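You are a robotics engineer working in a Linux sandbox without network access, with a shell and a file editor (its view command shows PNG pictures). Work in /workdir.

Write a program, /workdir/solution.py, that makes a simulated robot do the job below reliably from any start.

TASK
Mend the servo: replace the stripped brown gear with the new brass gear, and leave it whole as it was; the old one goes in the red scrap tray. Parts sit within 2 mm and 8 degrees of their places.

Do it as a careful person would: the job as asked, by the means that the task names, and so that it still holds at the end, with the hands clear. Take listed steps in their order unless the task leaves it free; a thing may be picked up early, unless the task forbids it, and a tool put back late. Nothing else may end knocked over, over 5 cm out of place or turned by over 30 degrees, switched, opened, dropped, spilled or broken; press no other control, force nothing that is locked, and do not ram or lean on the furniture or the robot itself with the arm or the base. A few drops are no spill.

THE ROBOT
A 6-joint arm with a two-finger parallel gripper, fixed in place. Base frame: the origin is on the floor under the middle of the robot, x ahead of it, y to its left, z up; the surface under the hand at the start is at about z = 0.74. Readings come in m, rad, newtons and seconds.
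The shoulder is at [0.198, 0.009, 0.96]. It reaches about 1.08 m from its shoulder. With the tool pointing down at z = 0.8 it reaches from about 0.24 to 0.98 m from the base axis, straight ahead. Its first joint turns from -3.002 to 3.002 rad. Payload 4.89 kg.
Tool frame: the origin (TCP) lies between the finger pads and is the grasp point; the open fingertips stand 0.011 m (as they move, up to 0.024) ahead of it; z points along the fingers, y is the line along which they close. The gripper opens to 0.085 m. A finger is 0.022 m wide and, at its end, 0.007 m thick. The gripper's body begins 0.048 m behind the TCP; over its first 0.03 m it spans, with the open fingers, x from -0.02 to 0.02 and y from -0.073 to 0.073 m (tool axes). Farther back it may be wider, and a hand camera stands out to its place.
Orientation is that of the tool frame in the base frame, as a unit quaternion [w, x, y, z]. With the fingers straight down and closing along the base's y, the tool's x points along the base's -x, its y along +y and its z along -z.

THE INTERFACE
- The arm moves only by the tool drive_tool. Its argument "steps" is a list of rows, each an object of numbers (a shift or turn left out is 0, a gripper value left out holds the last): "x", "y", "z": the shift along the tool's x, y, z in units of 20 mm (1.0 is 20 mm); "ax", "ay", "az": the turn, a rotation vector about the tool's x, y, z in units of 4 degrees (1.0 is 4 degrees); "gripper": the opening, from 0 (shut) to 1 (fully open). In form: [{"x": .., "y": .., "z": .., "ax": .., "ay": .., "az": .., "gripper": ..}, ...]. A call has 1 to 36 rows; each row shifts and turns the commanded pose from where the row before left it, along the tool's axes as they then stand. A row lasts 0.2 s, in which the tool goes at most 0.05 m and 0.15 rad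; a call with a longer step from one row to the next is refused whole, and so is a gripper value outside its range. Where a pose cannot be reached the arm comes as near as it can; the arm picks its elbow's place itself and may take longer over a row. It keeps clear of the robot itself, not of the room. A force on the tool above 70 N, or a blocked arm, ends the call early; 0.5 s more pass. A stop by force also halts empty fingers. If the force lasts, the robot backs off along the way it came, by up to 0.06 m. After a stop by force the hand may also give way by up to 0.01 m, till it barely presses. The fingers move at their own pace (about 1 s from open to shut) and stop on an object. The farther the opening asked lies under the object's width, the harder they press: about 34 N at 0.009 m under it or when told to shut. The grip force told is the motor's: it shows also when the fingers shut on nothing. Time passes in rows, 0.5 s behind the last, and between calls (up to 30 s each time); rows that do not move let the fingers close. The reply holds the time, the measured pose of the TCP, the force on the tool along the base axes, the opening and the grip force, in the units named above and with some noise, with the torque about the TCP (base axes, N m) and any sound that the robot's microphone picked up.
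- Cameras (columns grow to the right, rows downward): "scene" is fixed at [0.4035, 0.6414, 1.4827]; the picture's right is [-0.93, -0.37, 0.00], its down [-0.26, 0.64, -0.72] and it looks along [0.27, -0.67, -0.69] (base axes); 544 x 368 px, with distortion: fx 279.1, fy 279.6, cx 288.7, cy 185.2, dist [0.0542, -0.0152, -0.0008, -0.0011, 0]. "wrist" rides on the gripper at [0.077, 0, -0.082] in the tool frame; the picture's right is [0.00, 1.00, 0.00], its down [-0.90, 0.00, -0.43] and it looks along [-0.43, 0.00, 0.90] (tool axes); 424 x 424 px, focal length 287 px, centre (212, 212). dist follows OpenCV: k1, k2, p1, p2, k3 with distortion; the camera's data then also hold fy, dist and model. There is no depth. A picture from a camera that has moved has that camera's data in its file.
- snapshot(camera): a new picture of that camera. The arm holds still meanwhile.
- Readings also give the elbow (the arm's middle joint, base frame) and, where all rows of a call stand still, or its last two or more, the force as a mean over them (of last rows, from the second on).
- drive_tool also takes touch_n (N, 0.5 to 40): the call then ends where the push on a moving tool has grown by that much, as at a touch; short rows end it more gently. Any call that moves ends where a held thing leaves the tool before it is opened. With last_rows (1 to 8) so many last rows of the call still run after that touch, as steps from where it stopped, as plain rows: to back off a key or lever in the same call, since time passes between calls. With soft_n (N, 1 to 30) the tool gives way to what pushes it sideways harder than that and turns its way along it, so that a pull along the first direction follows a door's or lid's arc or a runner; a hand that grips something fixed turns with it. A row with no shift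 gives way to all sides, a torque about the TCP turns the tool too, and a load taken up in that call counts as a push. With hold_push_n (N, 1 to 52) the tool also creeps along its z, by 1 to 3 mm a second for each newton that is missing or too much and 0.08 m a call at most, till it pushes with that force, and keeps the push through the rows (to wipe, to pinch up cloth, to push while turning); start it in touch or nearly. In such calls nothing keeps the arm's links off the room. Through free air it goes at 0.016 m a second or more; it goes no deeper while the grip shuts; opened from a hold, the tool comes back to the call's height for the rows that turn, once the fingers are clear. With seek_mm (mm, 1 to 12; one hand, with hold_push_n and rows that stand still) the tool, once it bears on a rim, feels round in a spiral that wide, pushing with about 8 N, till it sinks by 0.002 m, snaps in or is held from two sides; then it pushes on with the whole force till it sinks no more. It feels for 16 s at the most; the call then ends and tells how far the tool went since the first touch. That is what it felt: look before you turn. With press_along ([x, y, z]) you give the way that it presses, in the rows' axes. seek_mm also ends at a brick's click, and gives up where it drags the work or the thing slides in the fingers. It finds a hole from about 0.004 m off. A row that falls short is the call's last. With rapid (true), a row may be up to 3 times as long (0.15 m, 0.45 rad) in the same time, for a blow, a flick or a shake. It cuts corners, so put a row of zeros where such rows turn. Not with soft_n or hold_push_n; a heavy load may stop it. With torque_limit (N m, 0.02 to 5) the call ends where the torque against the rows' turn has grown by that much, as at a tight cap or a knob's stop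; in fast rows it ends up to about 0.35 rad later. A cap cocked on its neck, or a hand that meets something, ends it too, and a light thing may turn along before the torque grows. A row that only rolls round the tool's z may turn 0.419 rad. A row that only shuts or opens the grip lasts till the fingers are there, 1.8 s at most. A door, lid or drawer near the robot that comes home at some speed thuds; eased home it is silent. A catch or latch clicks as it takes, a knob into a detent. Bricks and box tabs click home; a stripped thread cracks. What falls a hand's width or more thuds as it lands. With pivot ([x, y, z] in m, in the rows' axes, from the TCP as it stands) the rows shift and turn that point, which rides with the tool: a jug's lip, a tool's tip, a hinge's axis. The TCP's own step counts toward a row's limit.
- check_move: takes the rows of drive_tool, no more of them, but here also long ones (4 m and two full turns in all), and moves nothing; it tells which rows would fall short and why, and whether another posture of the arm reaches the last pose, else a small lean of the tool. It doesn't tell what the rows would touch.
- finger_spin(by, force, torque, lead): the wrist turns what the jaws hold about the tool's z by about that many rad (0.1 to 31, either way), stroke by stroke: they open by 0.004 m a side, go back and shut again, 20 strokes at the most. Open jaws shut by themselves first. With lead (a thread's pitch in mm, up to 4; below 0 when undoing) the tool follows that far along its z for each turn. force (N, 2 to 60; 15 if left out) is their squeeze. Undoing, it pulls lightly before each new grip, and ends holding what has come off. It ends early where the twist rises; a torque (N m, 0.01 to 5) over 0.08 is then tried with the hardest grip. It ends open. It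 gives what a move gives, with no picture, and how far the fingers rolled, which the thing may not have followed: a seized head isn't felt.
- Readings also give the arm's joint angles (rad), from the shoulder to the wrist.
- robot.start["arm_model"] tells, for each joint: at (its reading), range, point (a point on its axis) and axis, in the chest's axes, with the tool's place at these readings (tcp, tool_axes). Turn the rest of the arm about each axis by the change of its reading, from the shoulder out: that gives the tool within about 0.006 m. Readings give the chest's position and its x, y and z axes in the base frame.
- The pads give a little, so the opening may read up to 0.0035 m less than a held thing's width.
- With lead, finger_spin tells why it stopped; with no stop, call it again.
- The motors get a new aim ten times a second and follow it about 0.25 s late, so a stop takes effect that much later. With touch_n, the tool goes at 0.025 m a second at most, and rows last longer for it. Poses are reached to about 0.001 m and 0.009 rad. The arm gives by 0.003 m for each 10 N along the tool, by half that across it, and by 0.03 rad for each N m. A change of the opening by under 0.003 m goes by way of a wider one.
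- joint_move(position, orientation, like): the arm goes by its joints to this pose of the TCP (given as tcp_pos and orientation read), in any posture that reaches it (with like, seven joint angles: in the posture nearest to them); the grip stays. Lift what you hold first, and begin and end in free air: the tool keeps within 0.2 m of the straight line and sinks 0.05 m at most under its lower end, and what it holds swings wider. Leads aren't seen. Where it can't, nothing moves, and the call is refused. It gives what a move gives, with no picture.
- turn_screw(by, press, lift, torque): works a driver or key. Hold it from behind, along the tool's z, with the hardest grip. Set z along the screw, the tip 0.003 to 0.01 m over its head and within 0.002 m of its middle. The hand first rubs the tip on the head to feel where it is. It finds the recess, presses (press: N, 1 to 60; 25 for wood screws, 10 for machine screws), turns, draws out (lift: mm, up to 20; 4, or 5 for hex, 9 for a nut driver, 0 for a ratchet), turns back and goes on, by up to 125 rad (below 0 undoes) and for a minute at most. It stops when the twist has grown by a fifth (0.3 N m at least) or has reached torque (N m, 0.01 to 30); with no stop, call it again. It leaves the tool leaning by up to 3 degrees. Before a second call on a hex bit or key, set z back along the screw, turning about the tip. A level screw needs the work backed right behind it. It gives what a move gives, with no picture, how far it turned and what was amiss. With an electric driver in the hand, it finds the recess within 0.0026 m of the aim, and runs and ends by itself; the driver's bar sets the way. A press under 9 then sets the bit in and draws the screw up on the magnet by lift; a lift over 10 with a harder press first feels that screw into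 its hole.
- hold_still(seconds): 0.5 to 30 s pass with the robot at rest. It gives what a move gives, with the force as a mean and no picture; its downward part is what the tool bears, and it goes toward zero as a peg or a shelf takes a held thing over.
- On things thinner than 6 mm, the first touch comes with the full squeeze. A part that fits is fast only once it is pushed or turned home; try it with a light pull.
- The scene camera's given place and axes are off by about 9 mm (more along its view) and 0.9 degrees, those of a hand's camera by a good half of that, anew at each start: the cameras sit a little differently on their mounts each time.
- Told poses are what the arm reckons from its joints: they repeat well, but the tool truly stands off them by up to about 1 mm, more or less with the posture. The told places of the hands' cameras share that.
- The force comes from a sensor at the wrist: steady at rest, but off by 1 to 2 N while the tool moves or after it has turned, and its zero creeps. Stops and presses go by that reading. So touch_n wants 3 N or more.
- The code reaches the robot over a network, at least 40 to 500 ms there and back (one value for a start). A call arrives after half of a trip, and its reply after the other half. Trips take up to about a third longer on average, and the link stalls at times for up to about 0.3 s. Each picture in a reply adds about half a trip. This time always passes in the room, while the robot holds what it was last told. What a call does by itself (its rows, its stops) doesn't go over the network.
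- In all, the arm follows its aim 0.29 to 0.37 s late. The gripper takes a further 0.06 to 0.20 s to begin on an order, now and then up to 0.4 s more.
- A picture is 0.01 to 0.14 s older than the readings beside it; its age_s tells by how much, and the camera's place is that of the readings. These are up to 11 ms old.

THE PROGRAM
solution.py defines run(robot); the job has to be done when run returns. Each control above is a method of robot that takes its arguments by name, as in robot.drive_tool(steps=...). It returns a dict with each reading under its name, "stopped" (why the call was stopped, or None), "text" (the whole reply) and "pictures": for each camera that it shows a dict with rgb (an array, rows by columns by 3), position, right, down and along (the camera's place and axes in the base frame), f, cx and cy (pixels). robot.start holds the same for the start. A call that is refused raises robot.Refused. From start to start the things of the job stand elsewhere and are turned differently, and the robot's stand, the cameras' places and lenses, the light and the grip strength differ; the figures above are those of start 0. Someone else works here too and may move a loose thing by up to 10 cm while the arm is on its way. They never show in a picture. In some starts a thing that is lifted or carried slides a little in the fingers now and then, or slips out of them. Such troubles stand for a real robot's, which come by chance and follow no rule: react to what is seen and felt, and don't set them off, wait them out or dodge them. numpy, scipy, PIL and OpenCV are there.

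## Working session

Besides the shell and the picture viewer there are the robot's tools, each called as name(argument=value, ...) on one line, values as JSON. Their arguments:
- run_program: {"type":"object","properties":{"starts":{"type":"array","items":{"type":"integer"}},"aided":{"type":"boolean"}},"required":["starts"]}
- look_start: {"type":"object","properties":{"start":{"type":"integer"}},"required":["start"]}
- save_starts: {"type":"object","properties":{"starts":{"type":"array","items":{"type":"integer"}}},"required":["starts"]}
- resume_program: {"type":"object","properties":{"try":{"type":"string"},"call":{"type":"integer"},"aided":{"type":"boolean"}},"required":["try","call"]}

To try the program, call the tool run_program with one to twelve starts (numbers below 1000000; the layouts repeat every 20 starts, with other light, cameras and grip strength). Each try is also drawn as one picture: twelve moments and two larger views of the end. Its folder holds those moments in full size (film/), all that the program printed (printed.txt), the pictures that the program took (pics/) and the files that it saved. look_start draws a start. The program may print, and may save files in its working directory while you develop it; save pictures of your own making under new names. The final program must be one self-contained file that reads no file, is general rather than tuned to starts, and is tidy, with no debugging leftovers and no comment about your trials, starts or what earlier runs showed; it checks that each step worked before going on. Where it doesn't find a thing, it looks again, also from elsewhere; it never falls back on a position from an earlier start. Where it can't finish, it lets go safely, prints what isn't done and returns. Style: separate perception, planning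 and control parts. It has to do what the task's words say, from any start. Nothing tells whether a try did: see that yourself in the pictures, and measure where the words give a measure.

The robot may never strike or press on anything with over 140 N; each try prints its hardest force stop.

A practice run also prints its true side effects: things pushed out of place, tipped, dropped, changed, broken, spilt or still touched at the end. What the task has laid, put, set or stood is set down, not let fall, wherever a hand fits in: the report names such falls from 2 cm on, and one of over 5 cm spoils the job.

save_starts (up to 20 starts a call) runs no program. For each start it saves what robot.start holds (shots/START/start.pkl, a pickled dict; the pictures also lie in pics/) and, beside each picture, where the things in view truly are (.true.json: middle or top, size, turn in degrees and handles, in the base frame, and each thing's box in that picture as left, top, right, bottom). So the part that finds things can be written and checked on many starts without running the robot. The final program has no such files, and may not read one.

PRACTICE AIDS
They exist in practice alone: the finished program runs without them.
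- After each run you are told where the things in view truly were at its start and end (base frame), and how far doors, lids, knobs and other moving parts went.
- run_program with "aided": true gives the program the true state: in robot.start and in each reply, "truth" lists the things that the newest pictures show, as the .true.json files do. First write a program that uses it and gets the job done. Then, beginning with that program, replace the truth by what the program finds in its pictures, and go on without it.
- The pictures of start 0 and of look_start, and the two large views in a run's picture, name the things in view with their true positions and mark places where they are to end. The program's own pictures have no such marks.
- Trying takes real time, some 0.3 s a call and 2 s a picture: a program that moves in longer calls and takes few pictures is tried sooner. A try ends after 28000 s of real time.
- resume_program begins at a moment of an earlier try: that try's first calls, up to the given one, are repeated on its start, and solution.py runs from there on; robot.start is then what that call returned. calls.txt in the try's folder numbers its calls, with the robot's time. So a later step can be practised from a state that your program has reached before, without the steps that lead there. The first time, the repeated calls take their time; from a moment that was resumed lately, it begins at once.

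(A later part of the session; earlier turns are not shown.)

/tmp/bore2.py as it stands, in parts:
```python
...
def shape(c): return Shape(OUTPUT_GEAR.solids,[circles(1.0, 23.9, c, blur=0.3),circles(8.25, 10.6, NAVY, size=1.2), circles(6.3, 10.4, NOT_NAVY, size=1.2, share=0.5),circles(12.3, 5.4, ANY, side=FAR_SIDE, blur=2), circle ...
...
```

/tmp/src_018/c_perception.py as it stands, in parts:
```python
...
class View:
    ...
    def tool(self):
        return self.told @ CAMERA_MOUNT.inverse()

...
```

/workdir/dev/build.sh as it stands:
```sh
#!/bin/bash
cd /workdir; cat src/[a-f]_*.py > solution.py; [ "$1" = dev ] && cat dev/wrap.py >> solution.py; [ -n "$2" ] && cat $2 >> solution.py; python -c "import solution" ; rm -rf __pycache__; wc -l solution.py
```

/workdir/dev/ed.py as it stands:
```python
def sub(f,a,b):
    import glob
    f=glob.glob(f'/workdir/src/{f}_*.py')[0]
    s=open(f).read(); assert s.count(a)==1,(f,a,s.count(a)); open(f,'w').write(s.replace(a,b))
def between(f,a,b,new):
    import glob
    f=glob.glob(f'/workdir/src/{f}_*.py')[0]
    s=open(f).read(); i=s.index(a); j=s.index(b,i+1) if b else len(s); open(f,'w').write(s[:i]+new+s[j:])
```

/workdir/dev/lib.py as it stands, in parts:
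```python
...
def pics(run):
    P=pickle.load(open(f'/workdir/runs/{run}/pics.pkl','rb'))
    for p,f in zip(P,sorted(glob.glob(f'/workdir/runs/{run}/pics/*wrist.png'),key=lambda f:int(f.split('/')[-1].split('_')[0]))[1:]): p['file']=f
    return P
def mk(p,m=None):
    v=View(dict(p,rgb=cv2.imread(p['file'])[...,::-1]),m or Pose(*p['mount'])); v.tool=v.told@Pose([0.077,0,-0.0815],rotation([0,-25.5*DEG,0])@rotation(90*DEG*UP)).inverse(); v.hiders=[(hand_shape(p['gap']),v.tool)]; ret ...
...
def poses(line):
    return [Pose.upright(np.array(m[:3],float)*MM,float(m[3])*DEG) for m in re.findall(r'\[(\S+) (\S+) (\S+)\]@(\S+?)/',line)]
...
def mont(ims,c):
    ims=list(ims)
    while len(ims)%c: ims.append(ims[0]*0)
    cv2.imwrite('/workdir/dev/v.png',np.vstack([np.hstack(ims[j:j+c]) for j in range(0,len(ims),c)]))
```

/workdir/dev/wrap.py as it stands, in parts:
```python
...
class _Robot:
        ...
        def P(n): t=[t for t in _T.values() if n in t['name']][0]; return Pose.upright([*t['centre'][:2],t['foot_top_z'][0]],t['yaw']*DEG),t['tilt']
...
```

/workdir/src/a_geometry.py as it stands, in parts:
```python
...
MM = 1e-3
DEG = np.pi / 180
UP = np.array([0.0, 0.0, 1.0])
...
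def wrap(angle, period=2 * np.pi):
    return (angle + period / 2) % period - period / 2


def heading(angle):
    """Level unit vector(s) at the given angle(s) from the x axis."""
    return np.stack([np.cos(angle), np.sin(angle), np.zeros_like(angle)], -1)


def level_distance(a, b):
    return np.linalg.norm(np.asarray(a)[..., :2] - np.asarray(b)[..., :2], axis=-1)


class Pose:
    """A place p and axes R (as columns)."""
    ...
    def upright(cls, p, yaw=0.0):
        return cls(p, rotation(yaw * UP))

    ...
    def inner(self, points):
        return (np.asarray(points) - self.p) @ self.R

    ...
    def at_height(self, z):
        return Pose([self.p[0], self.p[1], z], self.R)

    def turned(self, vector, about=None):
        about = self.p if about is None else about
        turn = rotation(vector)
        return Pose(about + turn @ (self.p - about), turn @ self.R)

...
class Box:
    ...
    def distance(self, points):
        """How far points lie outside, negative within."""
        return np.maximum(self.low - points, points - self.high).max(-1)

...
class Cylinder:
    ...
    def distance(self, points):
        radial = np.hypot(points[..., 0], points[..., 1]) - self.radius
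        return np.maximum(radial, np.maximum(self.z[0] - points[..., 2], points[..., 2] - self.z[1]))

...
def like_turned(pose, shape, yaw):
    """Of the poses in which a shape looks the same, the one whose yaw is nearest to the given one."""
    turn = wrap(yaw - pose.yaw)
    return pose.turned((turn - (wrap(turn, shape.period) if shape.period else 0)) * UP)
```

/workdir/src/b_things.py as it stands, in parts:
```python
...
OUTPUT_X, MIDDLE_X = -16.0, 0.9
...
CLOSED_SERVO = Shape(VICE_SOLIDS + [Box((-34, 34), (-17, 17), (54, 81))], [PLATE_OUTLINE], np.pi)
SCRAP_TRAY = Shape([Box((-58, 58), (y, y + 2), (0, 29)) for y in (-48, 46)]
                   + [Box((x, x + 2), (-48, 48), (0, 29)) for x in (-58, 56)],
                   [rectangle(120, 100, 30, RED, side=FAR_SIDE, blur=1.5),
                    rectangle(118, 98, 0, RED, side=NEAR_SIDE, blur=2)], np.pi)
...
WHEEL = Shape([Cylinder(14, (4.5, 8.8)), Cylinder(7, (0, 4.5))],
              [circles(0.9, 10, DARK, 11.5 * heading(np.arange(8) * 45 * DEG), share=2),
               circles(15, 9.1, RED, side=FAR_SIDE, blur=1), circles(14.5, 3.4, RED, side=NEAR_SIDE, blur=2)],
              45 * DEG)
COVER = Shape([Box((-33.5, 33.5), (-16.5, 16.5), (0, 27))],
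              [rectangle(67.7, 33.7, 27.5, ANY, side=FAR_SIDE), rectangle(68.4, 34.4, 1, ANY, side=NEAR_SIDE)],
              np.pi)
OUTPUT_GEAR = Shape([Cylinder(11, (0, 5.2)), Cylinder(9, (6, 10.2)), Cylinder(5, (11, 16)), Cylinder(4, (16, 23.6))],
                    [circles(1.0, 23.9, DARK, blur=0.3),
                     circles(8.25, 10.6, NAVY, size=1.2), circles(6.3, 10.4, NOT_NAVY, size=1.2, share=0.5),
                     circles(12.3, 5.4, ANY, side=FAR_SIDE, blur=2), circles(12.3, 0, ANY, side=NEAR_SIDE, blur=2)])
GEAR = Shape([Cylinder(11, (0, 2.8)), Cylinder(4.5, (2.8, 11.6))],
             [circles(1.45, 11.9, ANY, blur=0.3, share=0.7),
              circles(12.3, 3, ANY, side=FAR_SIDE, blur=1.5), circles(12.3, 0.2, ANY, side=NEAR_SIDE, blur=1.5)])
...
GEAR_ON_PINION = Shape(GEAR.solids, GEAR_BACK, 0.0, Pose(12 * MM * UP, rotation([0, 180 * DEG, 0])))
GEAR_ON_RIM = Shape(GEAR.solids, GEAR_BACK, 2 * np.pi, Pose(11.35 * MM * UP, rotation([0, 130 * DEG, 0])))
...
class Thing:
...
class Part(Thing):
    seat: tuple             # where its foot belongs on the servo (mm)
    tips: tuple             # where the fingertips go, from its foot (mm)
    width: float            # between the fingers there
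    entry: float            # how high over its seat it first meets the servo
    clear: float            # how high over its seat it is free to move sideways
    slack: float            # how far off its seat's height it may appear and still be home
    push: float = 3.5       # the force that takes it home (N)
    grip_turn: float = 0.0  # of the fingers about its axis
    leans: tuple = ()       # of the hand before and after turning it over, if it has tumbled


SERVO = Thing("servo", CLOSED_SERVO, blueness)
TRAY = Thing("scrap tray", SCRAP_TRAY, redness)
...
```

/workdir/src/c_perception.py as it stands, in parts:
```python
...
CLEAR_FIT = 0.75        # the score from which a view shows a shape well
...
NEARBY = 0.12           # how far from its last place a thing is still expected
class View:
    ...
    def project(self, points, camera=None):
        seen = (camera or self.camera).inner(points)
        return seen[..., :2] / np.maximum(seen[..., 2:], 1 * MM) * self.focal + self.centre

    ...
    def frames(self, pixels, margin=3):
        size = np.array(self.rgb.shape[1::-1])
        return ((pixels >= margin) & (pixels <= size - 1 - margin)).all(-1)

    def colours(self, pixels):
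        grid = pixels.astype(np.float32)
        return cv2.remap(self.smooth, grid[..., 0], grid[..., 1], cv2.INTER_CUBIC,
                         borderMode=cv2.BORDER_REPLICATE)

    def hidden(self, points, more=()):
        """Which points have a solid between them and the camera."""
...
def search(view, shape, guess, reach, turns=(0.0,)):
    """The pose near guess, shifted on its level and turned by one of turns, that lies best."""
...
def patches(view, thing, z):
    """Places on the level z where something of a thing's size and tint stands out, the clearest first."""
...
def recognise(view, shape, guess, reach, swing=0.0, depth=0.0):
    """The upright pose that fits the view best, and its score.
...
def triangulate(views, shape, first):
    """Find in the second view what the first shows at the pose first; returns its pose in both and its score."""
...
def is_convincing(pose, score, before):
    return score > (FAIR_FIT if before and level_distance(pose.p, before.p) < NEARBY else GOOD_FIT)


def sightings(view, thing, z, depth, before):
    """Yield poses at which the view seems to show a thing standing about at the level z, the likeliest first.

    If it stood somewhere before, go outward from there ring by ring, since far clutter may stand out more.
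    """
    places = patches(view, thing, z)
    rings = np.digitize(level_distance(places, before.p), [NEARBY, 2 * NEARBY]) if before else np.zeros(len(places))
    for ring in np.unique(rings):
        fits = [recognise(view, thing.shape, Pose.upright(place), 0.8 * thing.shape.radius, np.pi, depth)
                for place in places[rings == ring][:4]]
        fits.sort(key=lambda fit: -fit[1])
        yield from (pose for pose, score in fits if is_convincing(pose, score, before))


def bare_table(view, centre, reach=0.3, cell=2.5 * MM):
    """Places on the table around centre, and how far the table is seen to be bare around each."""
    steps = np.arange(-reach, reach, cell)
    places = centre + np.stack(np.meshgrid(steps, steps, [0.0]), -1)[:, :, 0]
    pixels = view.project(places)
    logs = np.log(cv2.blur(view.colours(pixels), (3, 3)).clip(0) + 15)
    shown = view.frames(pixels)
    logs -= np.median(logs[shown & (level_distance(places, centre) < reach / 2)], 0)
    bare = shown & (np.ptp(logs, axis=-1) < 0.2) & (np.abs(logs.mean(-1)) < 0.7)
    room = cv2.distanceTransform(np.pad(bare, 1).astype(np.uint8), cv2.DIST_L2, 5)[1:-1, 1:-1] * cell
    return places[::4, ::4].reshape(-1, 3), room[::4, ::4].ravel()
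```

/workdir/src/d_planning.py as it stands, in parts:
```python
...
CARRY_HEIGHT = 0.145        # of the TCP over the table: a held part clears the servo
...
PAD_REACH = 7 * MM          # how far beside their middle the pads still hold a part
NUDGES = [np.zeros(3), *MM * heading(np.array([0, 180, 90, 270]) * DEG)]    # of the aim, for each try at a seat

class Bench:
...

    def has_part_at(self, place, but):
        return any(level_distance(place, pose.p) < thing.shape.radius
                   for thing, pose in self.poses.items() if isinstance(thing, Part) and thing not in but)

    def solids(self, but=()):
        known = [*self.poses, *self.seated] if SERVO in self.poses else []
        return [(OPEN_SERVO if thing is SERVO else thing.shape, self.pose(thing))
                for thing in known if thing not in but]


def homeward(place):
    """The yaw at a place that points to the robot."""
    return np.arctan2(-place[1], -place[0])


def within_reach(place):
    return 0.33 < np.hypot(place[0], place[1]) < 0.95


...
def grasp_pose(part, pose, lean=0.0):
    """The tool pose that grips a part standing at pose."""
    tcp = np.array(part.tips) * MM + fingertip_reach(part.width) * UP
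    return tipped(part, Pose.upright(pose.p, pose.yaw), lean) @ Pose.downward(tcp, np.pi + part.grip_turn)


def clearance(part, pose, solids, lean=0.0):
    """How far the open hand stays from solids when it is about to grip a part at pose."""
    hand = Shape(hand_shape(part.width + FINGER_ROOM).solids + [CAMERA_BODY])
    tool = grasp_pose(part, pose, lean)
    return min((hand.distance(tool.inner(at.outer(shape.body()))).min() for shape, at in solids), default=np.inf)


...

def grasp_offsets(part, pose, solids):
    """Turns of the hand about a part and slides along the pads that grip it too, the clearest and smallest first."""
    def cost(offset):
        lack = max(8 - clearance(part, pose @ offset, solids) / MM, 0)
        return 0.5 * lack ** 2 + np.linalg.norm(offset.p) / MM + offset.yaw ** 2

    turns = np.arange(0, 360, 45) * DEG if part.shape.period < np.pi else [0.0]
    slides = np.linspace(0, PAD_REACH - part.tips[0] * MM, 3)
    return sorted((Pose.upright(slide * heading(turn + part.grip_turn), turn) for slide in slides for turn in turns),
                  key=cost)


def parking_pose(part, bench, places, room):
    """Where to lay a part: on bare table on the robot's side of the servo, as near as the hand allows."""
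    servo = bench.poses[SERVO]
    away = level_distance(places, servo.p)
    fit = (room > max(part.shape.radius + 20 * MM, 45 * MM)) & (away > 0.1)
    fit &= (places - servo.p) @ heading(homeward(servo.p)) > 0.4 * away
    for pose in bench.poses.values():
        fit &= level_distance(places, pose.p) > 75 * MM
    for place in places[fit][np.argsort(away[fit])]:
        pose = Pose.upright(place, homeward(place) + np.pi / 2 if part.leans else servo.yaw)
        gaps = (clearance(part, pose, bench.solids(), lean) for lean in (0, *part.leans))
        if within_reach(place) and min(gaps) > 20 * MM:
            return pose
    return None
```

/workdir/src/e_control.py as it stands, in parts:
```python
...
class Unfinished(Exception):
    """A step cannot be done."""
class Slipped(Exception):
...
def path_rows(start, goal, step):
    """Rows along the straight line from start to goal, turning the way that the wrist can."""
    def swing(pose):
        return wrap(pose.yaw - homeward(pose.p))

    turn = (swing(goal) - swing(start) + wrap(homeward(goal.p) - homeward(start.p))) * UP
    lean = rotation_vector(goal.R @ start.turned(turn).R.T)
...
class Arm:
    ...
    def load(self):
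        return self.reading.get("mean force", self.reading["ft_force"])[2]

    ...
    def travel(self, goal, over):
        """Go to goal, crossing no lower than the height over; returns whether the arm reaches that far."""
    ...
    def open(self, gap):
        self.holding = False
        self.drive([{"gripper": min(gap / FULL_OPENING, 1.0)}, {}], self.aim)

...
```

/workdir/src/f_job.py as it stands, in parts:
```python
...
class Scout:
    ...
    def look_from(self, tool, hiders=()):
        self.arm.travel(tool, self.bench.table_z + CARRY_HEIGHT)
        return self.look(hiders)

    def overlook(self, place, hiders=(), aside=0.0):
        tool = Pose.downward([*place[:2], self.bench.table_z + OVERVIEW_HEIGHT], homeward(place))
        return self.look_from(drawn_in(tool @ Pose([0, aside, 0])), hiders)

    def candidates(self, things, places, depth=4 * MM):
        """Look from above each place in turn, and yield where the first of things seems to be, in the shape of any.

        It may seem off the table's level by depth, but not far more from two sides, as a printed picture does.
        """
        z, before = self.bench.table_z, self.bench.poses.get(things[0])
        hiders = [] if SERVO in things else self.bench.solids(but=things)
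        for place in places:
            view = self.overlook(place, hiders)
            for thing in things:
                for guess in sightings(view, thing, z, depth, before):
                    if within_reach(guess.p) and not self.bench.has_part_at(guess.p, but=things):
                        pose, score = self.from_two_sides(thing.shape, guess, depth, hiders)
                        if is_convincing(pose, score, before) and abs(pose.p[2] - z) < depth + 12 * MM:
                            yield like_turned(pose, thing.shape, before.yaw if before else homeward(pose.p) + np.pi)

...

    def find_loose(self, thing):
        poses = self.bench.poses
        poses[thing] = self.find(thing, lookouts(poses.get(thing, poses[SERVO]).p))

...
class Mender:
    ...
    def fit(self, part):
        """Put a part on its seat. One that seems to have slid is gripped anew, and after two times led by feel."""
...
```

View /workdir/dev/v.png

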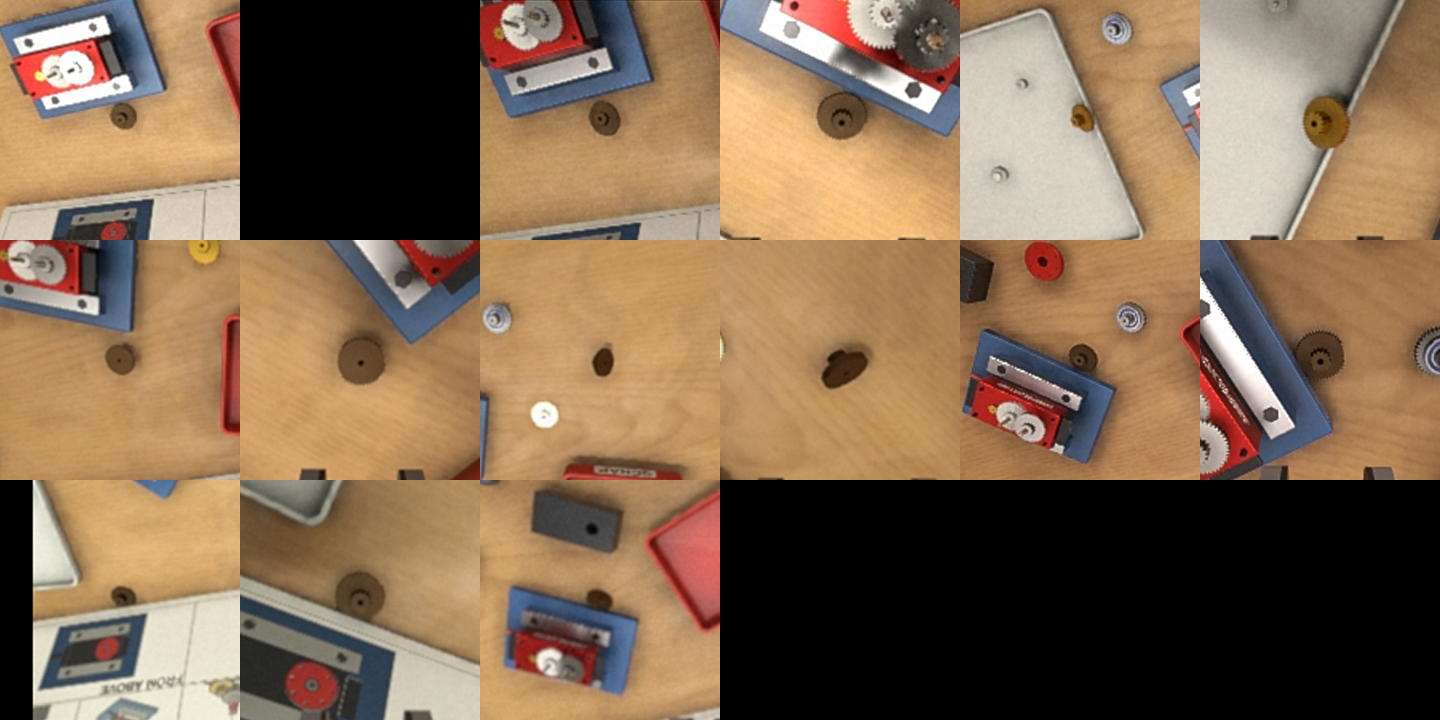

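```bash
cd /workdir; f=runs/058_start10/log.txt; n=$(grep -n " 450.4 " $f | cut -d: -f1); sed -n "$((n-16)),$((n+1))p" $f | cut -c1-150; python - <<'E'
import pickle,glob
s=pickle.load(open('/workdir/shots/10/start.pkl','rb')); print(s['arm_model']['range'],s['joint angles'],s['tcp_pos'],s['orientation'])
E
for a in "058_start9 53" "058_start9 134" "058_start12 36" "058_start12 137" "058_start711021 36"; do set -- $a; f=runs/$1/log.txt; n=$(grep -n "pic $2\b" $f | head -1| cut -d: -f1); echo $a; sed -n "$((n+1)),$((n+5))p" $f | cut -c1-150; done
```

```text
    = locate(brown gear) -> [319.15 540.63 739.75]@3.7/0.0
    425.8 n3 [320.8 541.0 884.3]@-176.0/0.2 F[0.2 0.3 -1.0] g19.9  
    433.9 n36 [313.5 536.1 884.0]@47.0/0.1 F[-0.4 -1.1 -1.4] g19.9  
    434.9 n1 [313.5 536.1 884.0]@46.9/0.1 F[-0.3 -1.1 -1.5] g19.9  
    436.8 n5 [313.1 535.8 803.3]@46.9/0.1 F[0.1 -0.7 -1.6] g19.9  
    437.9 n4 [312.7 536.8 805.5]@46.9/0.1 F[0.0 -1.0 -1.3] g19.9  
    438.9 n4 [311.9 537.6 807.6]@47.5/0.6 F[-0.7 -0.8 -1.5] g19.9  
    439.9 n4 [311.3 538.4 808.7]@47.5/0.6 F[-0.5 -0.8 -2.2] g19.9  
    441.0 n4 [310.4 538.8 809.3]@47.4/0.6 F[-0.9 -0.5 -1.4] g19.9  
    442.0 n4 [309.9 538.7 810.3]@48.0/1.1 F[-0.2 -1.4 -1.5] g19.9  
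    443.1 n4 [309.7 539.2 811.2]@48.0/1.1 F[-0.5 -1.3 -2.1] g19.9  
    444.1 n4 [309.1 539.7 811.9]@48.0/1.1 F[-0.3 -1.0 -1.7] g19.9  
    445.1 n4 [309.2 539.5 812.5]@48.1/1.7 F[-0.2 -0.8 -1.8] g19.9  
    446.1 n4 [308.5 540.4 812.8]@48.4/1.7 F[-0.8 -1.3 -1.5] g19.9  
    447.2 n4 [307.6 539.8 813.6]@48.4/1.8 F[-1.0 -0.5 -1.2] g19.9  
    = trim [-1.4 0.4 -0.9] -> [0.0 0.0 0.0] in 10
      450.4 n14t [308.0 539.8 775.3]@48.4/1.7 F[0.7 -0.4 0.6] g19.9 stopped in row 13: TOUCH 
    = lower(0.7692) -> False
[[-2.96706, 2.96706], [-1.65806, 1.95477], [0.0, 0.0], [0.03491, 2.86234], [-1.15192, 4.76475], [-2.96706, 2.96706], [-3.05433, 3.05433]] [1.005, 0.302, 0.0, 1.599, 1.901, 1.571, 1.005] [0.2669, 0.5759, 0.9969] [0.0, 0.0, 1.0, 0.0]
058_start9 53
      = recognise(view53, GEAR, [649.66 -39.25 739.80]@0.0/0.0, 0.0098, 3.1416, 0.0040) -> ([646.40 -51.10 739.37]@0.0/0.0, 0.5900)
      = recognise(view53, GEAR, [642.48 -73.14 739.80]@0.0/0.0, 0.0098, 3.1416, 0.0040) -> ([647.88 -62.96 739.89]@0.0/0.0, 0.5020)
      = recognise(view53, GEAR, [650.58 -123.04 739.80]@0.0/0.0, 0.0098, 3.1416, 0.0040) -> ([646.96 -111.80 739.51]@0.0/0.0, 0.3958)
      = recognise(view53, GEAR, [652.65 -135.78 739.80]@0.0/0.0, 0.0098, 3.1416, 0.0040) -> ([661.40 -143.40 739.77]@0.0/0.0, 0.4981)
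      > from_two_sides(GEAR, [646.40 -51.10 739.37]@0.0/0.0, 0.0040, ((OPEN_SERVO, [677.05 -276.18 739.80]@-85.3/0.0), (SCRAP_TRAY, [699.13 -95.75 738
058_start9 134
      = recognise(view134, GEAR, [859.20 -81.26 739.80]@0.0/0.0, 0.0098, 3.1416, 0.0040) -> ([864.29 -82.55 739.67]@0.0/0.0, 0.7558)
      = recognise(view134, GEAR, [856.70 -110.10 739.80]@0.0/0.0, 0.0098, 3.1416, 0.0040) -> ([855.54 -112.94 739.34]@0.0/0.0, 0.7699)
      = recognise(view134, GEAR, [830.79 -120.95 739.80]@0.0/0.0, 0.0098, 3.1416, 0.0040) -> ([834.51 -122.71 739.87]@0.0/0.0, 0.7071)
      = recognise(view134, GEAR, [836.12 -61.98 739.80]@0.0/0.0, 0.0098, 3.1416, 0.0040) -> ([834.42 -67.20 739.48]@0.0/0.0, 0.5595)
      > from_two_sides(GEAR, [855.54 -112.94 739.34]@0.0/0.0, 0.0040, ((OPEN_SERVO, [677.05 -276.18 739.80]@-85.3/0.0), (SCRAP_TRAY, [699.13 -95.75 73
058_start12 36
      = recognise(view36, GEAR, [719.26 -113.35 740.30]@0.0/0.0, 0.0098, 3.1416, 0.0040) -> ([718.89 -113.98 739.72]@0.0/0.0, 0.4864)
      = recognise(view36, GEAR, [727.60 -77.19 740.30]@0.0/0.0, 0.0098, 3.1416, 0.0040) -> ([728.48 -77.82 739.59]@0.0/0.0, 0.4097)
      = recognise(view36, GEAR, [736.01 -40.72 740.30]@0.0/0.0, 0.0098, 3.1416, 0.0040) -> ([743.23 -32.51 740.02]@0.0/0.0, 0.5197)
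      = recognise(view36, GEAR, [803.74 -155.00 740.30]@0.0/0.0, 0.0098, 3.1416, 0.0040) -> ([809.73 -152.10 739.85]@0.0/0.0, 0.5039)
      = recognise(view36, GEAR, [926.40 -230.51 740.30]@0.0/0.0, 0.0098, 3.1416, 0.0040) -> ([930.99 -234.34 740.37]@0.0/0.0, 0.6434)
058_start12 137
      = recognise(view137, GEAR, [622.76 -92.25 740.30]@0.0/0.0, 0.0098, 3.1416, 0.0040) -> ([623.45 -92.39 739.15]@0.0/0.0, 0.5789)
      = recognise(view137, GEAR, [725.67 -72.66 740.30]@0.0/0.0, 0.0098, 3.1416, 0.0040) -> ([734.39 -67.89 739.73]@0.0/0.0, 0.6983)
      = recognise(view137, GEAR, [717.02 -110.17 740.30]@0.0/0.0, 0.0098, 3.1416, 0.0040) -> ([726.59 -103.03 739.61]@0.0/0.0, 0.7331)
      = recognise(view137, GEAR, [565.12 -191.71 740.30]@0.0/0.0, 0.0098, 3.1416, 0.0040) -> ([568.52 -183.08 740.10]@0.0/0.0, 0.5144)
      > from_two_sides(GEAR, [726.59 -103.03 739.61]@0.0/0.0, 0.0040, ((OPEN_SERVO, [661.52 -271.79 740.30]@-108.1/0.0), (SCRAP_TRAY, [776.58 -96.25 7
058_start711021 36
      = recognise(view36, GEAR, [562.33 -222.67 739.10]@0.0/0.0, 0.0098, 3.1416, 0.0040) -> ([571.48 -225.30 739.11]@0.0/0.0, 0.4735)
      = recognise(view36, GEAR, [632.94 -123.25 739.10]@0.0/0.0, 0.0098, 3.1416, 0.0040) -> ([638.52 -126.76 738.52]@0.0/0.0, 0.5999)
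      = recognise(view36, GEAR, [552.50 -181.30 739.10]@0.0/0.0, 0.0098, 3.1416, 0.0040) -> ([558.55 -174.14 738.93]@0.0/0.0, 0.4556)
      = recognise(view36, GEAR, [555.57 -193.86 739.10]@0.0/0.0, 0.0098, 3.1416, 0.0040) -> ([564.01 -195.41 738.89]@0.0/0.0, 0.4650)
      > from_two_sides(GEAR, [638.52 -126.76 738.52]@0.0/0.0, 0.0040, ((OPEN_SERVO, [646.98 -358.60 739.10]@-122.0/0.0), (SCRAP_TRAY, [606.48 -182.02 
```

```bash
cd /workdir; cat > /tmp/level.py <<'E'
exec(open('/workdir/dev/lib.py').read())
from multiprocessing import Pool
def unlevel(views, shape, pose, z, reach, thr):
    steps = np.arange(-reach, reach, 2 * MM)
    places = pose.at_height(z).p + np.stack(np.meshgrid(steps, steps, [0.0]), -1)[:, :, 0]
    shown, logs = level_distance(places, pose.p) > shape.radius + 8*MM, []
    shown &= level_distance(places, pose.p) < reach
    for view in views:
        pixels = view.project(places)
        shown &= view.frames(pixels) & ~view.hidden(places.reshape(-1, 3)).reshape(shown.shape)
        logs.append(np.log(view.colours(pixels).clip(0).mean(-1) + 15))
    shown=cv2.erode(shown.astype(np.uint8),np.ones((3,3)))>0
    change = cv2.blur(logs[0] - logs[1], (3, 3))[shown]
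    if not len(change): return 1
    return np.mean(np.abs(change - np.median(change)) > thr)
def job(run):
    out=[]
    try: P=pics(run)
    except Exception: return out
    L=open(f'/workdir/runs/{run}/log.txt').read().split('\n')
    for k,l in enumerate(L[:-1]):
        m=re.search(r'= refine \(view(\d+), view(\d+)\) (\w+) .*, (\S+)\)',l)
        if not m or '= from_two_sides' not in L[k+1] or m[3] in('CLOSED_SERVO','SCRAP_TRAY'): continue
        pose=poses(l)[-1]; p=P[int(m[2])]; z=p['table_z']
        if float(m[4])<.55 or abs(pose.p[2]-z)>.016: continue
        h=[(globals()[n],poses(s)[0]) for n,s in re.findall(r'\((\w+), (\[[^\]]*\]@\S+?/\S+?)\)',L[k+1].split('->')[0])]
        ok=None
        if p['truth']: ok=any(level_distance(t['centre'],pose.p)<.012 and t['centre'][2]<.775 for t in p['truth'] if any(n in t['name'] for n in('gear','wheel')))
        vs=[mk(P[int(m[j])]) for j in(1,2)]
        for v in vs: v.hiders+=h
        sh=globals()[m[3]]
        out.append((run,int(m[1]),int(m[2]),m[3],ok,float(m[4]),pose.p,[round(float(unlevel(vs,sh,pose,z,sh.radius+r*MM,t)),3) for r,t in((40,.2),(40,.3),(40,.4))]))
    return out
runs=[r.split('/')[-1] for r in sorted(glob.glob('/workdir/runs/0[345]*')) if int(r.split('/')[-1][:3])>=33]
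with Pool(8) as pool: R=sum(pool.map(job,runs,1),[])
pickle.dump(R,open('/tmp/level.pkl','wb'))
for ok in (True,None,False):
    A=np.array([r[-1] for r in R if r[4] is ok or r[4]==ok])
    if len(A): print(ok,len(A),'\n',np.percentile(A,[0,5,25,50,75,95,99,100],axis=0).T)
print('true high'); [print(r) for r in sorted([r for r in R if r[4] is not False],key=lambda r:-r[-1][1])[:10]]
print('false low'); [print(r) for r in sorted([r for r in R if r[4] is False],key=lambda r:r[-1][1])[:16]]
E
nproc; time python /tmp/level.py
```

```text
2
True 153 
 [[0.   0.   0.   0.   0.01 0.32 0.36 0.39]
 [0.   0.   0.   0.   0.   0.15 0.22 0.22]
 [0.   0.   0.   0.   0.   0.08 0.14 0.16]]
False 47 
 [[0.   0.   0.   0.1  0.33 0.42 0.53 0.57]
 [0.   0.   0.   0.08 0.25 0.34 0.4  0.42]
 [0.   0.   0.   0.06 0.18 0.28 0.32 0.33]]
true high
('054_start6', 34, 36, 'GEAR', True, 0.7235, array([0.28, 0.6 , 0.75]), [0.369, 0.223, 0.145])
('054_start6', 12, 13, 'GEAR_ON_RIM', True, 0.9143, array([0.28, 0.6 , 0.74]), [0.392, 0.22, 0.088])
('054_start6', 50, 52, 'GEAR', True, 0.728, array([0.28, 0.6 , 0.75]), [0.356, 0.22, 0.139])
('054_start6', 42, 44, 'GEAR', True, 0.7098, array([0.28, 0.6 , 0.75]), [0.337, 0.218, 0.141])
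('051_start821231', 8, 9, 'GEAR_ON_RIM', True, 0.8572, array([ 0.66, -0.3 ,  0.74]), [0.334, 0.209, 0.16])
('057_start6', 2, 4, 'GEAR', True, 0.6972, array([0.28, 0.6 , 0.75]), [0.33, 0.195, 0.119])
('055_start0', 19, 18, 'GEAR', True, 0.67, array([ 0.43, -0.4 ,  0.73]), [0.278, 0.182, 0.067])
('054_start6', 20, 21, 'GEAR', True, 0.5893, array([0.28, 0.6 , 0.74]), [0.326, 0.155, 0.066])
('055_start0', 25, 26, 'GEAR', True, 0.902, array([ 0.44, -0.4 ,  0.74]), [0.254, 0.154, 0.086])
('056_start7', 2, 3, 'GEAR', True, 0.9149, array([0.27, 0.62, 0.74]), [0.319, 0.154, 0.072])
false low
('053_start1', 76, 75, 'GEAR', False, 0.6216, array([ 0.52, -0.37,  0.74]), [0.0, 0.0, 0.0])
('053_start1', 79, 80, 'GEAR', False, 0.6626, array([ 0.5 , -0.4 ,  0.74]), [0.0, 0.0, 0.0])
('058_start11', 49, 48, 'GEAR', False, 0.5662, array([ 0.55, -0.02,  0.74]), [0.0, 0.0, 0.0])
('058_start12', 38, 37, 'GEAR_ON_RIM', False, 0.5739, array([ 0.81, -0.15,  0.74]), [0.0, 0.0, 0.0])
('058_start12', 42, 41, 'GEAR_ON_RIM', False, 0.7107, array([ 0.72, -0.11,  0.75]), [0.0, 0.0, 0.0])
('058_start12', 45, 46, 'GEAR_ON_RIM', False, 0.6958, array([ 0.73, -0.06,  0.75]), [0.0, 0.0, 0.0])
('058_start12', 70, 72, 'GEAR_ON_RIM', False, 0.7558, array([ 0.73, -0.07,  0.73]), [0.0, 0.0, 0.0])
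('058_start12', 76, 75, 'GEAR_ON_RIM', False, 0.5775, array([ 0.81, -0.15,  0.75]), [0.0, 0.0, 0.0])
('058_start12', 79, 80, 'GEAR_ON_RIM', False, 0.7196, array([ 0.72, -0.12,  0.74]), [0.0, 0.0, 0.0])
('058_start12', 99, 98, 'GEAR_ON_RIM', False, 0.6979, array([ 0.73, -0.08,  0.74]), [0.0, 0.0, 0.0])
('058_start12', 103, 102, 'GEAR_ON_RIM', False, 0.6692, array([ 0.72, -0.11,  0.74]), [0.0, 0.0, 0.0])
('058_start12', 107, 106, 'GEAR_ON_RIM', False, 0.755, array([ 0.73, -0.07,  0.73]), [0.0, 0.0, 0.0])
('058_start711021', 41, 43, 'GEAR_ON_RIM', False, 0.7551, array([ 0.64, -0.12,  0.73]), [0.0, 0.0, 0.0])
('058_start711021', 46, 48, 'GEAR_ON_RIM', False, 0.69, array([ 0.57, -0.23,  0.73]), [0.0, 0.0, 0.0])
('058_start711021', 85, 87, 'GEAR_ON_RIM', False, 0.6906, array([ 0.55, -0.15,  0.75]), [0.0, 0.0, 0.0])
('058_start9', 38, 37, 'GEAR', False, 0.5881, array([ 0.65, -0.05,  0.74]), [0.004, 0.0, 0.0])
real	2m53.141s
user	5m17.802s
sys	0m13.406s
```

```bash
cd /workdir; cat > /tmp/level2.py <<'E'
exec(open('/workdir/dev/lib.py').read())
R=pickle.load(open('/tmp/level.pkl','rb'))
T=sorted([r for r in R if r[4]],key=lambda r:-r[-1][1])
print([(r[0],r[-1][1]) for r in T[:28]])
F=sorted([r for r in R if not r[4]],key=lambda r:r[-1][1])
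print([(r[0][4:],tuple(r[6][:2].round(2).tolist()),r[-1][1]) for r in F[16:]])
ims=[]
for r in [T[1],T[4],T[8],T[9]]+[r for r in T if int(r[0][:3])<50][:2]+[F[23],F[26],F[30]]:
    P=pics(r[0]); steps=np.arange(-.055,.055,.0005); z=P[r[1]]['table_z']
    places=np.array([*r[6][:2],z])+np.stack(np.meshgrid(steps,steps,[0.]),-1)[:,:,0]
    for j in r[1:3]:
        v=mk(P[j]); ims.append(v.colours(v.project(places)).clip(0,255).astype(np.uint8)[...,::-1])
mont(ims,6)
E
python /tmp/level2.py
```

```text
[('054_start6', 0.223), ('054_start6', 0.22), ('054_start6', 0.22), ('054_start6', 0.218), ('051_start821231', 0.209), ('057_start6', 0.195), ('055_start0', 0.182), ('054_start6', 0.155), ('055_start0', 0.154), ('056_start7', 0.154), ('052_start810210', 0.138), ('058_start700000', 0.136), ('054_start6', 0.133), ('053_start4', 0.022), ('053_start1', 0.019), ('053_start6', 0.018), ('046_start777147', 0.017), ('058_start9', 0.014), ('058_start9', 0.01), ('053_start5', 0.009), ('053_start5', 0.008), ('053_start4', 0.007), ('058_start9', 0.007), ('046_start700000', 0.006), ('046_start777147', 0.006), ('053_start5', 0.006), ('058_start13', 0.006), ('046_start810210', 0.003)]
[('start9', (0.65, -0.05), 0.0), ('start9', (0.65, -0.06), 0.0), ('start9', (0.65, -0.12), 0.0), ('start9', (0.73, -0.04), 0.0), ('start9', (0.64, -0.07), 0.0), ('start9', (0.83, -0.12), 0.069), ('start711021', (0.83, -0.27), 0.076), ('start711021', (0.8, -0.25), 0.082), ('start6', (0.25, 0.73), 0.139), ('start711021', (0.78, -0.41), 0.177), ('start711021', (0.78, -0.45), 0.177), ('start711021', (0.78, -0.41), 0.181), ('start711021', (0.81, -0.25), 0.194), ('start711021', (0.76, -0.44), 0.204), ('start711021', (0.82, -0.43), 0.205), ('start711021', (0.78, -0.21), 0.212), ('start9', (0.83, -0.32), 0.215), ('start711021',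 (0.76, -0.43), 0.223), ('start9', (0.86, -0.08), 0.243), ('start9', (0.83, -0.28), 0.251), ('start711021', (0.77, -0.46), 0.288), ('start9', (0.86, -0.1), 0.292), ('start12', (0.92, -0.2), 0.293), ('start711021', (0.86, -0.24), 0.295), ('start9', (0.83, -0.28), 0.304), ('start12', (0.91, -0.2), 0.312), ('start9', (0.88, -0.08), 0.313), ('start9', (0.9, -0.04), 0.335), ('start9', (0.86, -0.29), 0.346), ('start9', (0.88, -0.09), 0.375), ('start711021', (0.81, -0.41), 0.42)]
```

View /workdir/dev/v.png

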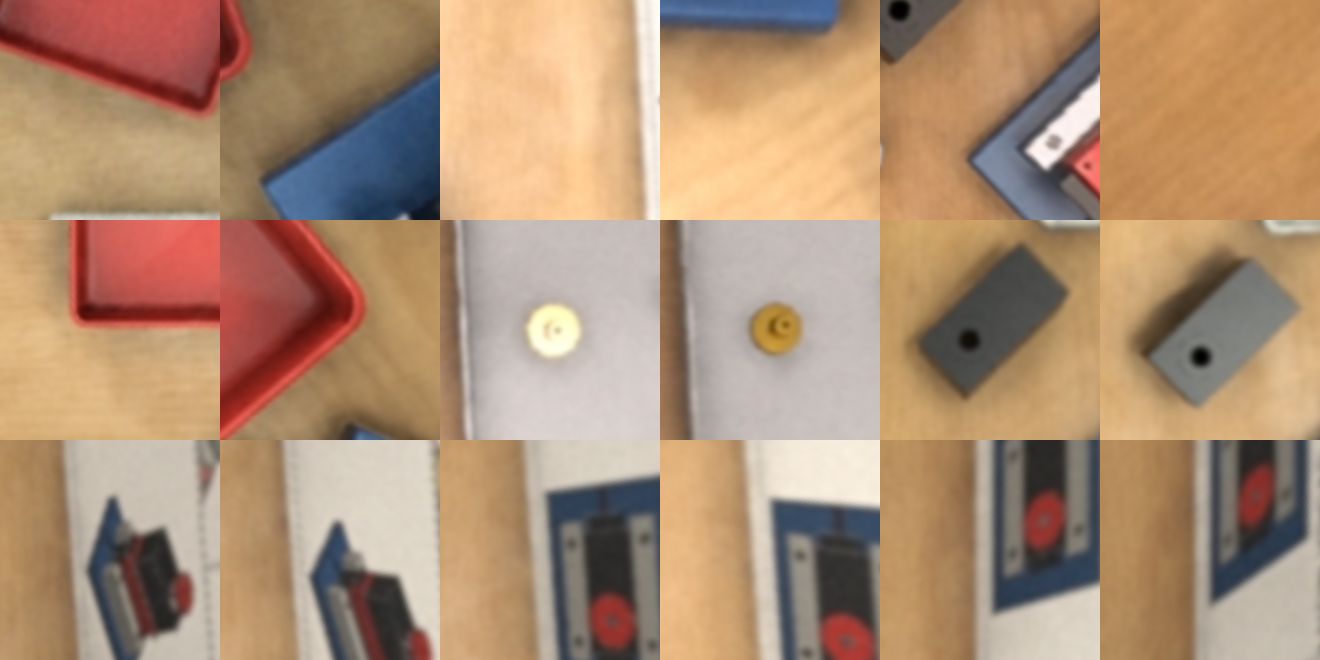

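```bash
cd /workdir; cat > /tmp/e3.py <<'E'
exec(open('/workdir/dev/ed.py').read())
# things
sub('b','''    leans: tuple = () ''','''    turns: tuple = (0,)     # further turns that give as good a grip when it lies loose (degrees)
    leans: tuple = () ''')
between('b','SERVO = Thing(','''

# =====''' if False else None,'''ALL_ROUND = (0, 45, -45, 90, -90, 135, -135, 180)
SERVO = Thing("servo", CLOSED_SERVO, blueness)
TRAY = Thing("scrap tray", SCRAP_TRAY, redness)
RED_WHEEL = Part("wheel", WHEEL, redness, seat=(OUTPUT_X, 0, 84), tips=(0, 0, 1.3), width=29 * MM,
                 entry=7 * MM, clear=7 * MM, slack=1.3 * MM, push=5.5, grip_turn=15 * DEG, turns=ALL_ROUND[:5])
BLACK_COVER = Part("cover", COVER, darkness, seat=(0, 0, 54), tips=(0, 0, 5), width=34 * MM,
                   entry=13 * MM, clear=37 * MM, slack=1.3 * MM, push=5.5)
GREY_GEAR = Part("output gear", OUTPUT_GEAR, greyness, seat=(OUTPUT_X, 0, 67), tips=(0, 0, 12), width=9.6 * MM,
                 entry=11 * MM, clear=11 * MM, slack=3 * MM, turns=ALL_ROUND)
BROWN_GEAR = Part("brown gear", GEAR, darkness, seat=(MIDDLE_X, 0, 62), tips=(2, 0, 5), width=8.4 * MM,
                  entry=16 * MM, clear=16 * MM, slack=4.5 * MM, turns=ALL_ROUND)
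BRASS_GEAR = replace(BROWN_GEAR, name="brass gear", tint=yellowness)


def lies(part):
    """A part on its foot and, for a small gear, as it may lie after a fall, to be gripped across its disc."""
    if part.shape is not GEAR:
        return [part]
    tumbled = replace(part, tips=(-5, 0, 5.3), width=23 * MM, leans=(45 * DEG, -25 * DEG))
    return [part, replace(tumbled, shape=GEAR_ON_RIM, turns=(0, 180)), replace(tumbled, shape=GEAR_ON_PINION)]


''')
# perception
between('c','def sightings(view','def bare_table','''def sightings(view, ways, z, depth, before):
    """Yield in which of its ways and where a thing seems to stand, about at the level z, the likeliest first.

    If it stood somewhere before, go outward from there ring by ring, since far clutter may stand out more.
    """
    places = patches(view, ways[0], z)
    rings = np.digitize(level_distance(places, before.p), [NEARBY, 2 * NEARBY]) if before else np.zeros(len(places))
    for ring in np.unique(rings):
        fits = [(thing, *recognise(view, thing.shape, Pose.upright(place), 0.8 * thing.shape.radius, np.pi, depth))
                for place in places[rings == ring][:4] for thing in ways]
        fits.sort(key=lambda fit: -fit[2])
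        yield from ((thing, pose) for thing, pose, score in fits if is_convincing(pose, score, before))


def is_flat_around(views, place, radius):
    """Whether two views agree on a ring of the table about a place, as they do unless something unknown rises there."""
    places = place + heading(np.arange(0, 360, 3) * DEG) * (radius + np.arange(8, 42, 2) * MM)[:, None, None]
    shown, logs = np.ones(places.shape[:2], np.uint8), []
    for view in views:
        pixels = view.project(places)
        shown &= view.frames(pixels) & ~view.hidden(places.reshape(-1, 3)).reshape(shown.shape)
        logs.append(np.log(view.colours(pixels).clip(0).mean(-1) + 15))
    change = cv2.blur(logs[0] - logs[1], (3, 3))[cv2.erode(shown, np.ones((3, 3))) > 0]
    return len(change) > 0 and np.mean(np.abs(change - np.median(change)) > 0.3) < 0.045


''')
# planning
between('d','    def has_part_at','    def solids','')
sub('d','''def within_reach''','''def wrist_swing(tool):
    return wrap(tool.yaw - homeward(tool.p))


def unwound(tool):
    """The tool pose, turned back as far as the wrist's range needs."""
    return tool.turned((np.clip(wrist_swing(tool), -WRIST_RANGE, WRIST_RANGE) - wrist_swing(tool)) * UP)


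def is_taken(place, solids):
    return any(shape.distance(pose.inner(place + 5 * MM * UP)) < 5 * MM for shape, pose in solids)


def within_reach''')
sub('d','''NUDGES =''','''WRIST_RANGE = 155 * DEG     # how far the camera's side may turn away from the robot
NUDGES =''')
between('d','def grasp_offsets','def parking_pose','''def grasp_offsets(part, pose, solids):
    """Turns of the hand about a part and slides along the pads that grip it too, the clearest and smallest first."""
    def cost(offset):
        lack = max(8 - clearance(part, pose @ offset, solids) / MM, 0)
        return 0.5 * lack ** 2 + np.linalg.norm(offset.p) / MM + offset.yaw ** 2

    offsets = [Pose.upright(slide * heading(turn * DEG + part.grip_turn), turn * DEG)
               for slide in np.linspace(0, PAD_REACH - part.tips[0] * MM, 3) for turn in part.turns]
    usable = [offset for offset in offsets if abs(wrist_swing(grasp_pose(part, pose @ offset))) < WRIST_RANGE]
    return sorted(usable or offsets, key=cost)


''')
# control
sub('e','''    def swing(pose):
        return wrap(pose.yaw - homeward(pose.p))

    turn = (swing(goal) - swing(start) +''','''    turn = (wrist_swing(goal) - wrist_swing(start) +''')
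# job
sub('f','self.arm.travel(tool, self.bench.table_z + CARRY_HEIGHT)\n        return self.look','self.arm.travel(unwound(tool), self.bench.table_z + CARRY_HEIGHT)\n        return self.look')
between('f','    def candidates','    def find_loose','''    def candidates(self, ways, places, depth=4 * MM):
        """Look from above each place in turn, and yield the poses at which a thing seems to lie in one of its ways."""
        z, before = self.bench.table_z, self.bench.poses.get(ways[0])
        hiders = [] if SERVO in ways else self.bench.solids(but=ways)
        for place in places:
            for thing, guess in sightings(self.overlook(place, hiders), ways, z, depth, before):
                if not within_reach(guess.p) or is_taken(guess.at_height(z).p, hiders):
                    continue
                pose, score = self.from_two_sides(thing, guess, depth, hiders)
                if is_convincing(pose, score, before):
                    yield like_turned(pose, thing.shape, before.yaw if before else homeward(pose.p) + np.pi)

    def from_two_sides(self, thing, guess, depth, hiders):
        """A thing's pose near guess and its score. If glare spoils one side, go farther to the other.

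        It may seem off the table's level by depth. What does not stand on the table, like a print, scores nothing.
        """
        def sight(aside):
            view = self.overlook(guess.p, hiders, aside)
            pose, score = recognise(view, shape, guess, 0.8 * shape.radius, np.pi, depth)
            return score, aside, view, pose

        shape, z = thing.shape, self.bench.table_z
        (worse, _, second, _), (better, side, first, seen) = sorted(map(sight, (-0.07, 0.07)))
        if worse < CLEAR_FIT < better:
            second = self.overlook(guess.p, hiders, 2.8 * side)
        pose, score = triangulate([first, second], shape, seen)
        free = not isinstance(thing, Part) or is_flat_around([first, second], pose.at_height(z).p, shape.radius)
        return pose, score if free and abs(pose.p[2] - z) < depth + 12 * MM else 0.0

    def find(self, thing, places, depth=4 * MM):
        if pose := next(self.candidates([thing], places, depth), None):
            return pose
        raise Unfinished(f"the {thing.name} was not found")

''')
E
python /tmp/e3.py; awk 'length>120' src/*.py; tail -5 src/b_things.py; dev/build.sh
python - <<'E'
s=open('/tmp/level.py').read()
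a=s.index('def unlevel'); b=s.index('def job')
s=s[:a]+'''import inspect
src=open('/workdir/src/c_perception.py').read(); src=src[src.index('def is_flat_around'):src.index('def bare_table')].replace(' < 0.045','')
exec(src)
'''+s[b:]
s=s.replace("[round(float(unlevel(vs,sh,pose,z,sh.radius+r*MM,t)),3) for r,t in((40,.2),(40,.3),(40,.4))]","[is_taken(pose.at_height(z).p,h)*1.0,round(float(is_flat_around(vs,pose.at_height(z).p,sh.radius)),3)]").replace(">=33]",">=33 and r.split('/')[-1][:3] not in '051 052 054 055 056 057']").replace('Pool(8)','Pool(2)').replace('[:16]]','[:26]]').replace('[:10]]','[:5]]')
open('/tmp/level.py','w').write(s)
E
python /tmp/level.py | cut -c1-120
```

```text
        return [part]
    tumbled = replace(part, tips=(-5, 0, 5.3), width=23 * MM, leans=(45 * DEG, -25 * DEG))
    return [part, replace(tumbled, shape=GEAR_ON_RIM, turns=(0, 180)), replace(tumbled, shape=GEAR_ON_PINION)]


1341 solution.py
True 136 
 [[0.   0.   0.   0.   0.   0.   1.   1.  ]
 [0.   0.   0.   0.   0.   0.01 0.02 0.13]]
False 47 
 [[0.   0.   0.   0.   1.   1.   1.   1.  ]
 [0.   0.   0.   0.11 0.26 0.36 0.42 0.45]]
true high
('058_start700000', 68, 69, 'GEAR', True, 0.6851, array([ 0.76, -0.37,  0.74]), [0.0, 0.133])
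('053_start1', 138, 137, 'GEAR', True, 0.9697, array([ 0.61, -0.48,  0.74]), [0.0, 0.019])
('053_start4', 15, 14, 'GEAR', True, 0.9769, array([0.64, 0.5 , 0.74]), [0.0, 0.019])
('058_start9', 293, 294, 'GEAR_ON_RIM', True, 0.7464, array([ 0.64, -0.41,  0.74]), [0.0, 0.019])
('058_start9', 287, 288, 'GEAR', True, 0.7344, array([ 0.64, -0.41,  0.75]), [0.0, 0.018])
false low
('053_start1', 76, 75, 'GEAR', False, 0.6216, array([ 0.52, -0.37,  0.74]), [1.0, 0.0])
('053_start1', 79, 80, 'GEAR', False, 0.6626, array([ 0.5 , -0.4 ,  0.74]), [1.0, 0.0])
('058_start11', 49, 48, 'GEAR', False, 0.5662, array([ 0.55, -0.02,  0.74]), [1.0, 0.0])
('058_start12', 38, 37, 'GEAR_ON_RIM', False, 0.5739, array([ 0.81, -0.15,  0.74]), [1.0, 0.0])
('058_start12', 42, 41, 'GEAR_ON_RIM', False, 0.7107, array([ 0.72, -0.11,  0.75]), [0.0, 0.0])
('058_start12', 45, 46, 'GEAR_ON_RIM', False, 0.6958, array([ 0.73, -0.06,  0.75]), [1.0, 0.0])
('058_start12', 70, 72, 'GEAR_ON_RIM', False, 0.7558, array([ 0.73, -0.07,  0.73]), [1.0, 0.0])
('058_start12', 76, 75, 'GEAR_ON_RIM', False, 0.5775, array([ 0.81, -0.15,  0.75]), [1.0, 0.0])
('058_start12', 79, 80, 'GEAR_ON_RIM', False, 0.7196, array([ 0.72, -0.12,  0.74]), [1.0, 0.0])
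('058_start12', 99, 98, 'GEAR_ON_RIM', False, 0.6979, array([ 0.73, -0.08,  0.74]), [1.0, 0.0])
('058_start12', 103, 102, 'GEAR_ON_RIM', False, 0.6692, array([ 0.72, -0.11,  0.74]), [1.0, 0.0])
('058_start12', 107, 106, 'GEAR_ON_RIM', False, 0.755, array([ 0.73, -0.07,  0.73]), [1.0, 0.0])
('058_start711021', 41, 43, 'GEAR_ON_RIM', False, 0.7551, array([ 0.64, -0.12,  0.73]), [1.0, 0.0])
('058_start711021', 46, 48, 'GEAR_ON_RIM', False, 0.69, array([ 0.57, -0.23,  0.73]), [1.0, 0.0])
('058_start711021', 85, 87, 'GEAR_ON_RIM', False, 0.6906, array([ 0.55, -0.15,  0.75]), [1.0, 0.0])
('058_start9', 55, 54, 'GEAR', False, 0.588, array([ 0.65, -0.05,  0.73]), [1.0, 0.0])
('058_start9', 66, 67, 'GEAR_ON_RIM', False, 0.5827, array([ 0.65, -0.06,  0.74]), [1.0, 0.0])
('058_start9', 70, 71, 'GEAR_ON_RIM', False, 0.5931, array([ 0.65, -0.12,  0.75]), [1.0, 0.0])
('058_start9', 105, 104, 'GEAR_ON_RIM', False, 0.5719, array([ 0.64, -0.07,  0.74]), [1.0, 0.0])
('058_start9', 38, 37, 'GEAR', False, 0.5881, array([ 0.65, -0.05,  0.74]), [1.0, 0.001])
('058_start9', 96, 97, 'GEAR_ON_RIM', False, 0.564, array([ 0.73, -0.04,  0.74]), [1.0, 0.002])
('058_start9', 126, 128, 'GEAR_ON_PINION', False, 0.7066, array([ 0.83, -0.12,  0.76]), [0.0, 0.076])
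('058_start711021', 146, 145, 'GEAR_ON_RIM', False, 0.6179, array([ 0.8 , -0.25,  0.75]), [0.0, 0.105])
('058_start711021', 244, 245, 'GEAR_ON_RIM', False, 0.5717, array([ 0.83, -0.27,  0.75]), [0.0, 0.106])
('053_start6', 43, 44, 'GEAR', False, 0.5754, array([0.25, 0.73, 0.74]), [0.0, 0.159])
('058_start711021', 211, 213, 'GEAR_ON_RIM', False, 0.665, array([ 0.78, -0.45,  0.75]), [0.0, 0.18])
```

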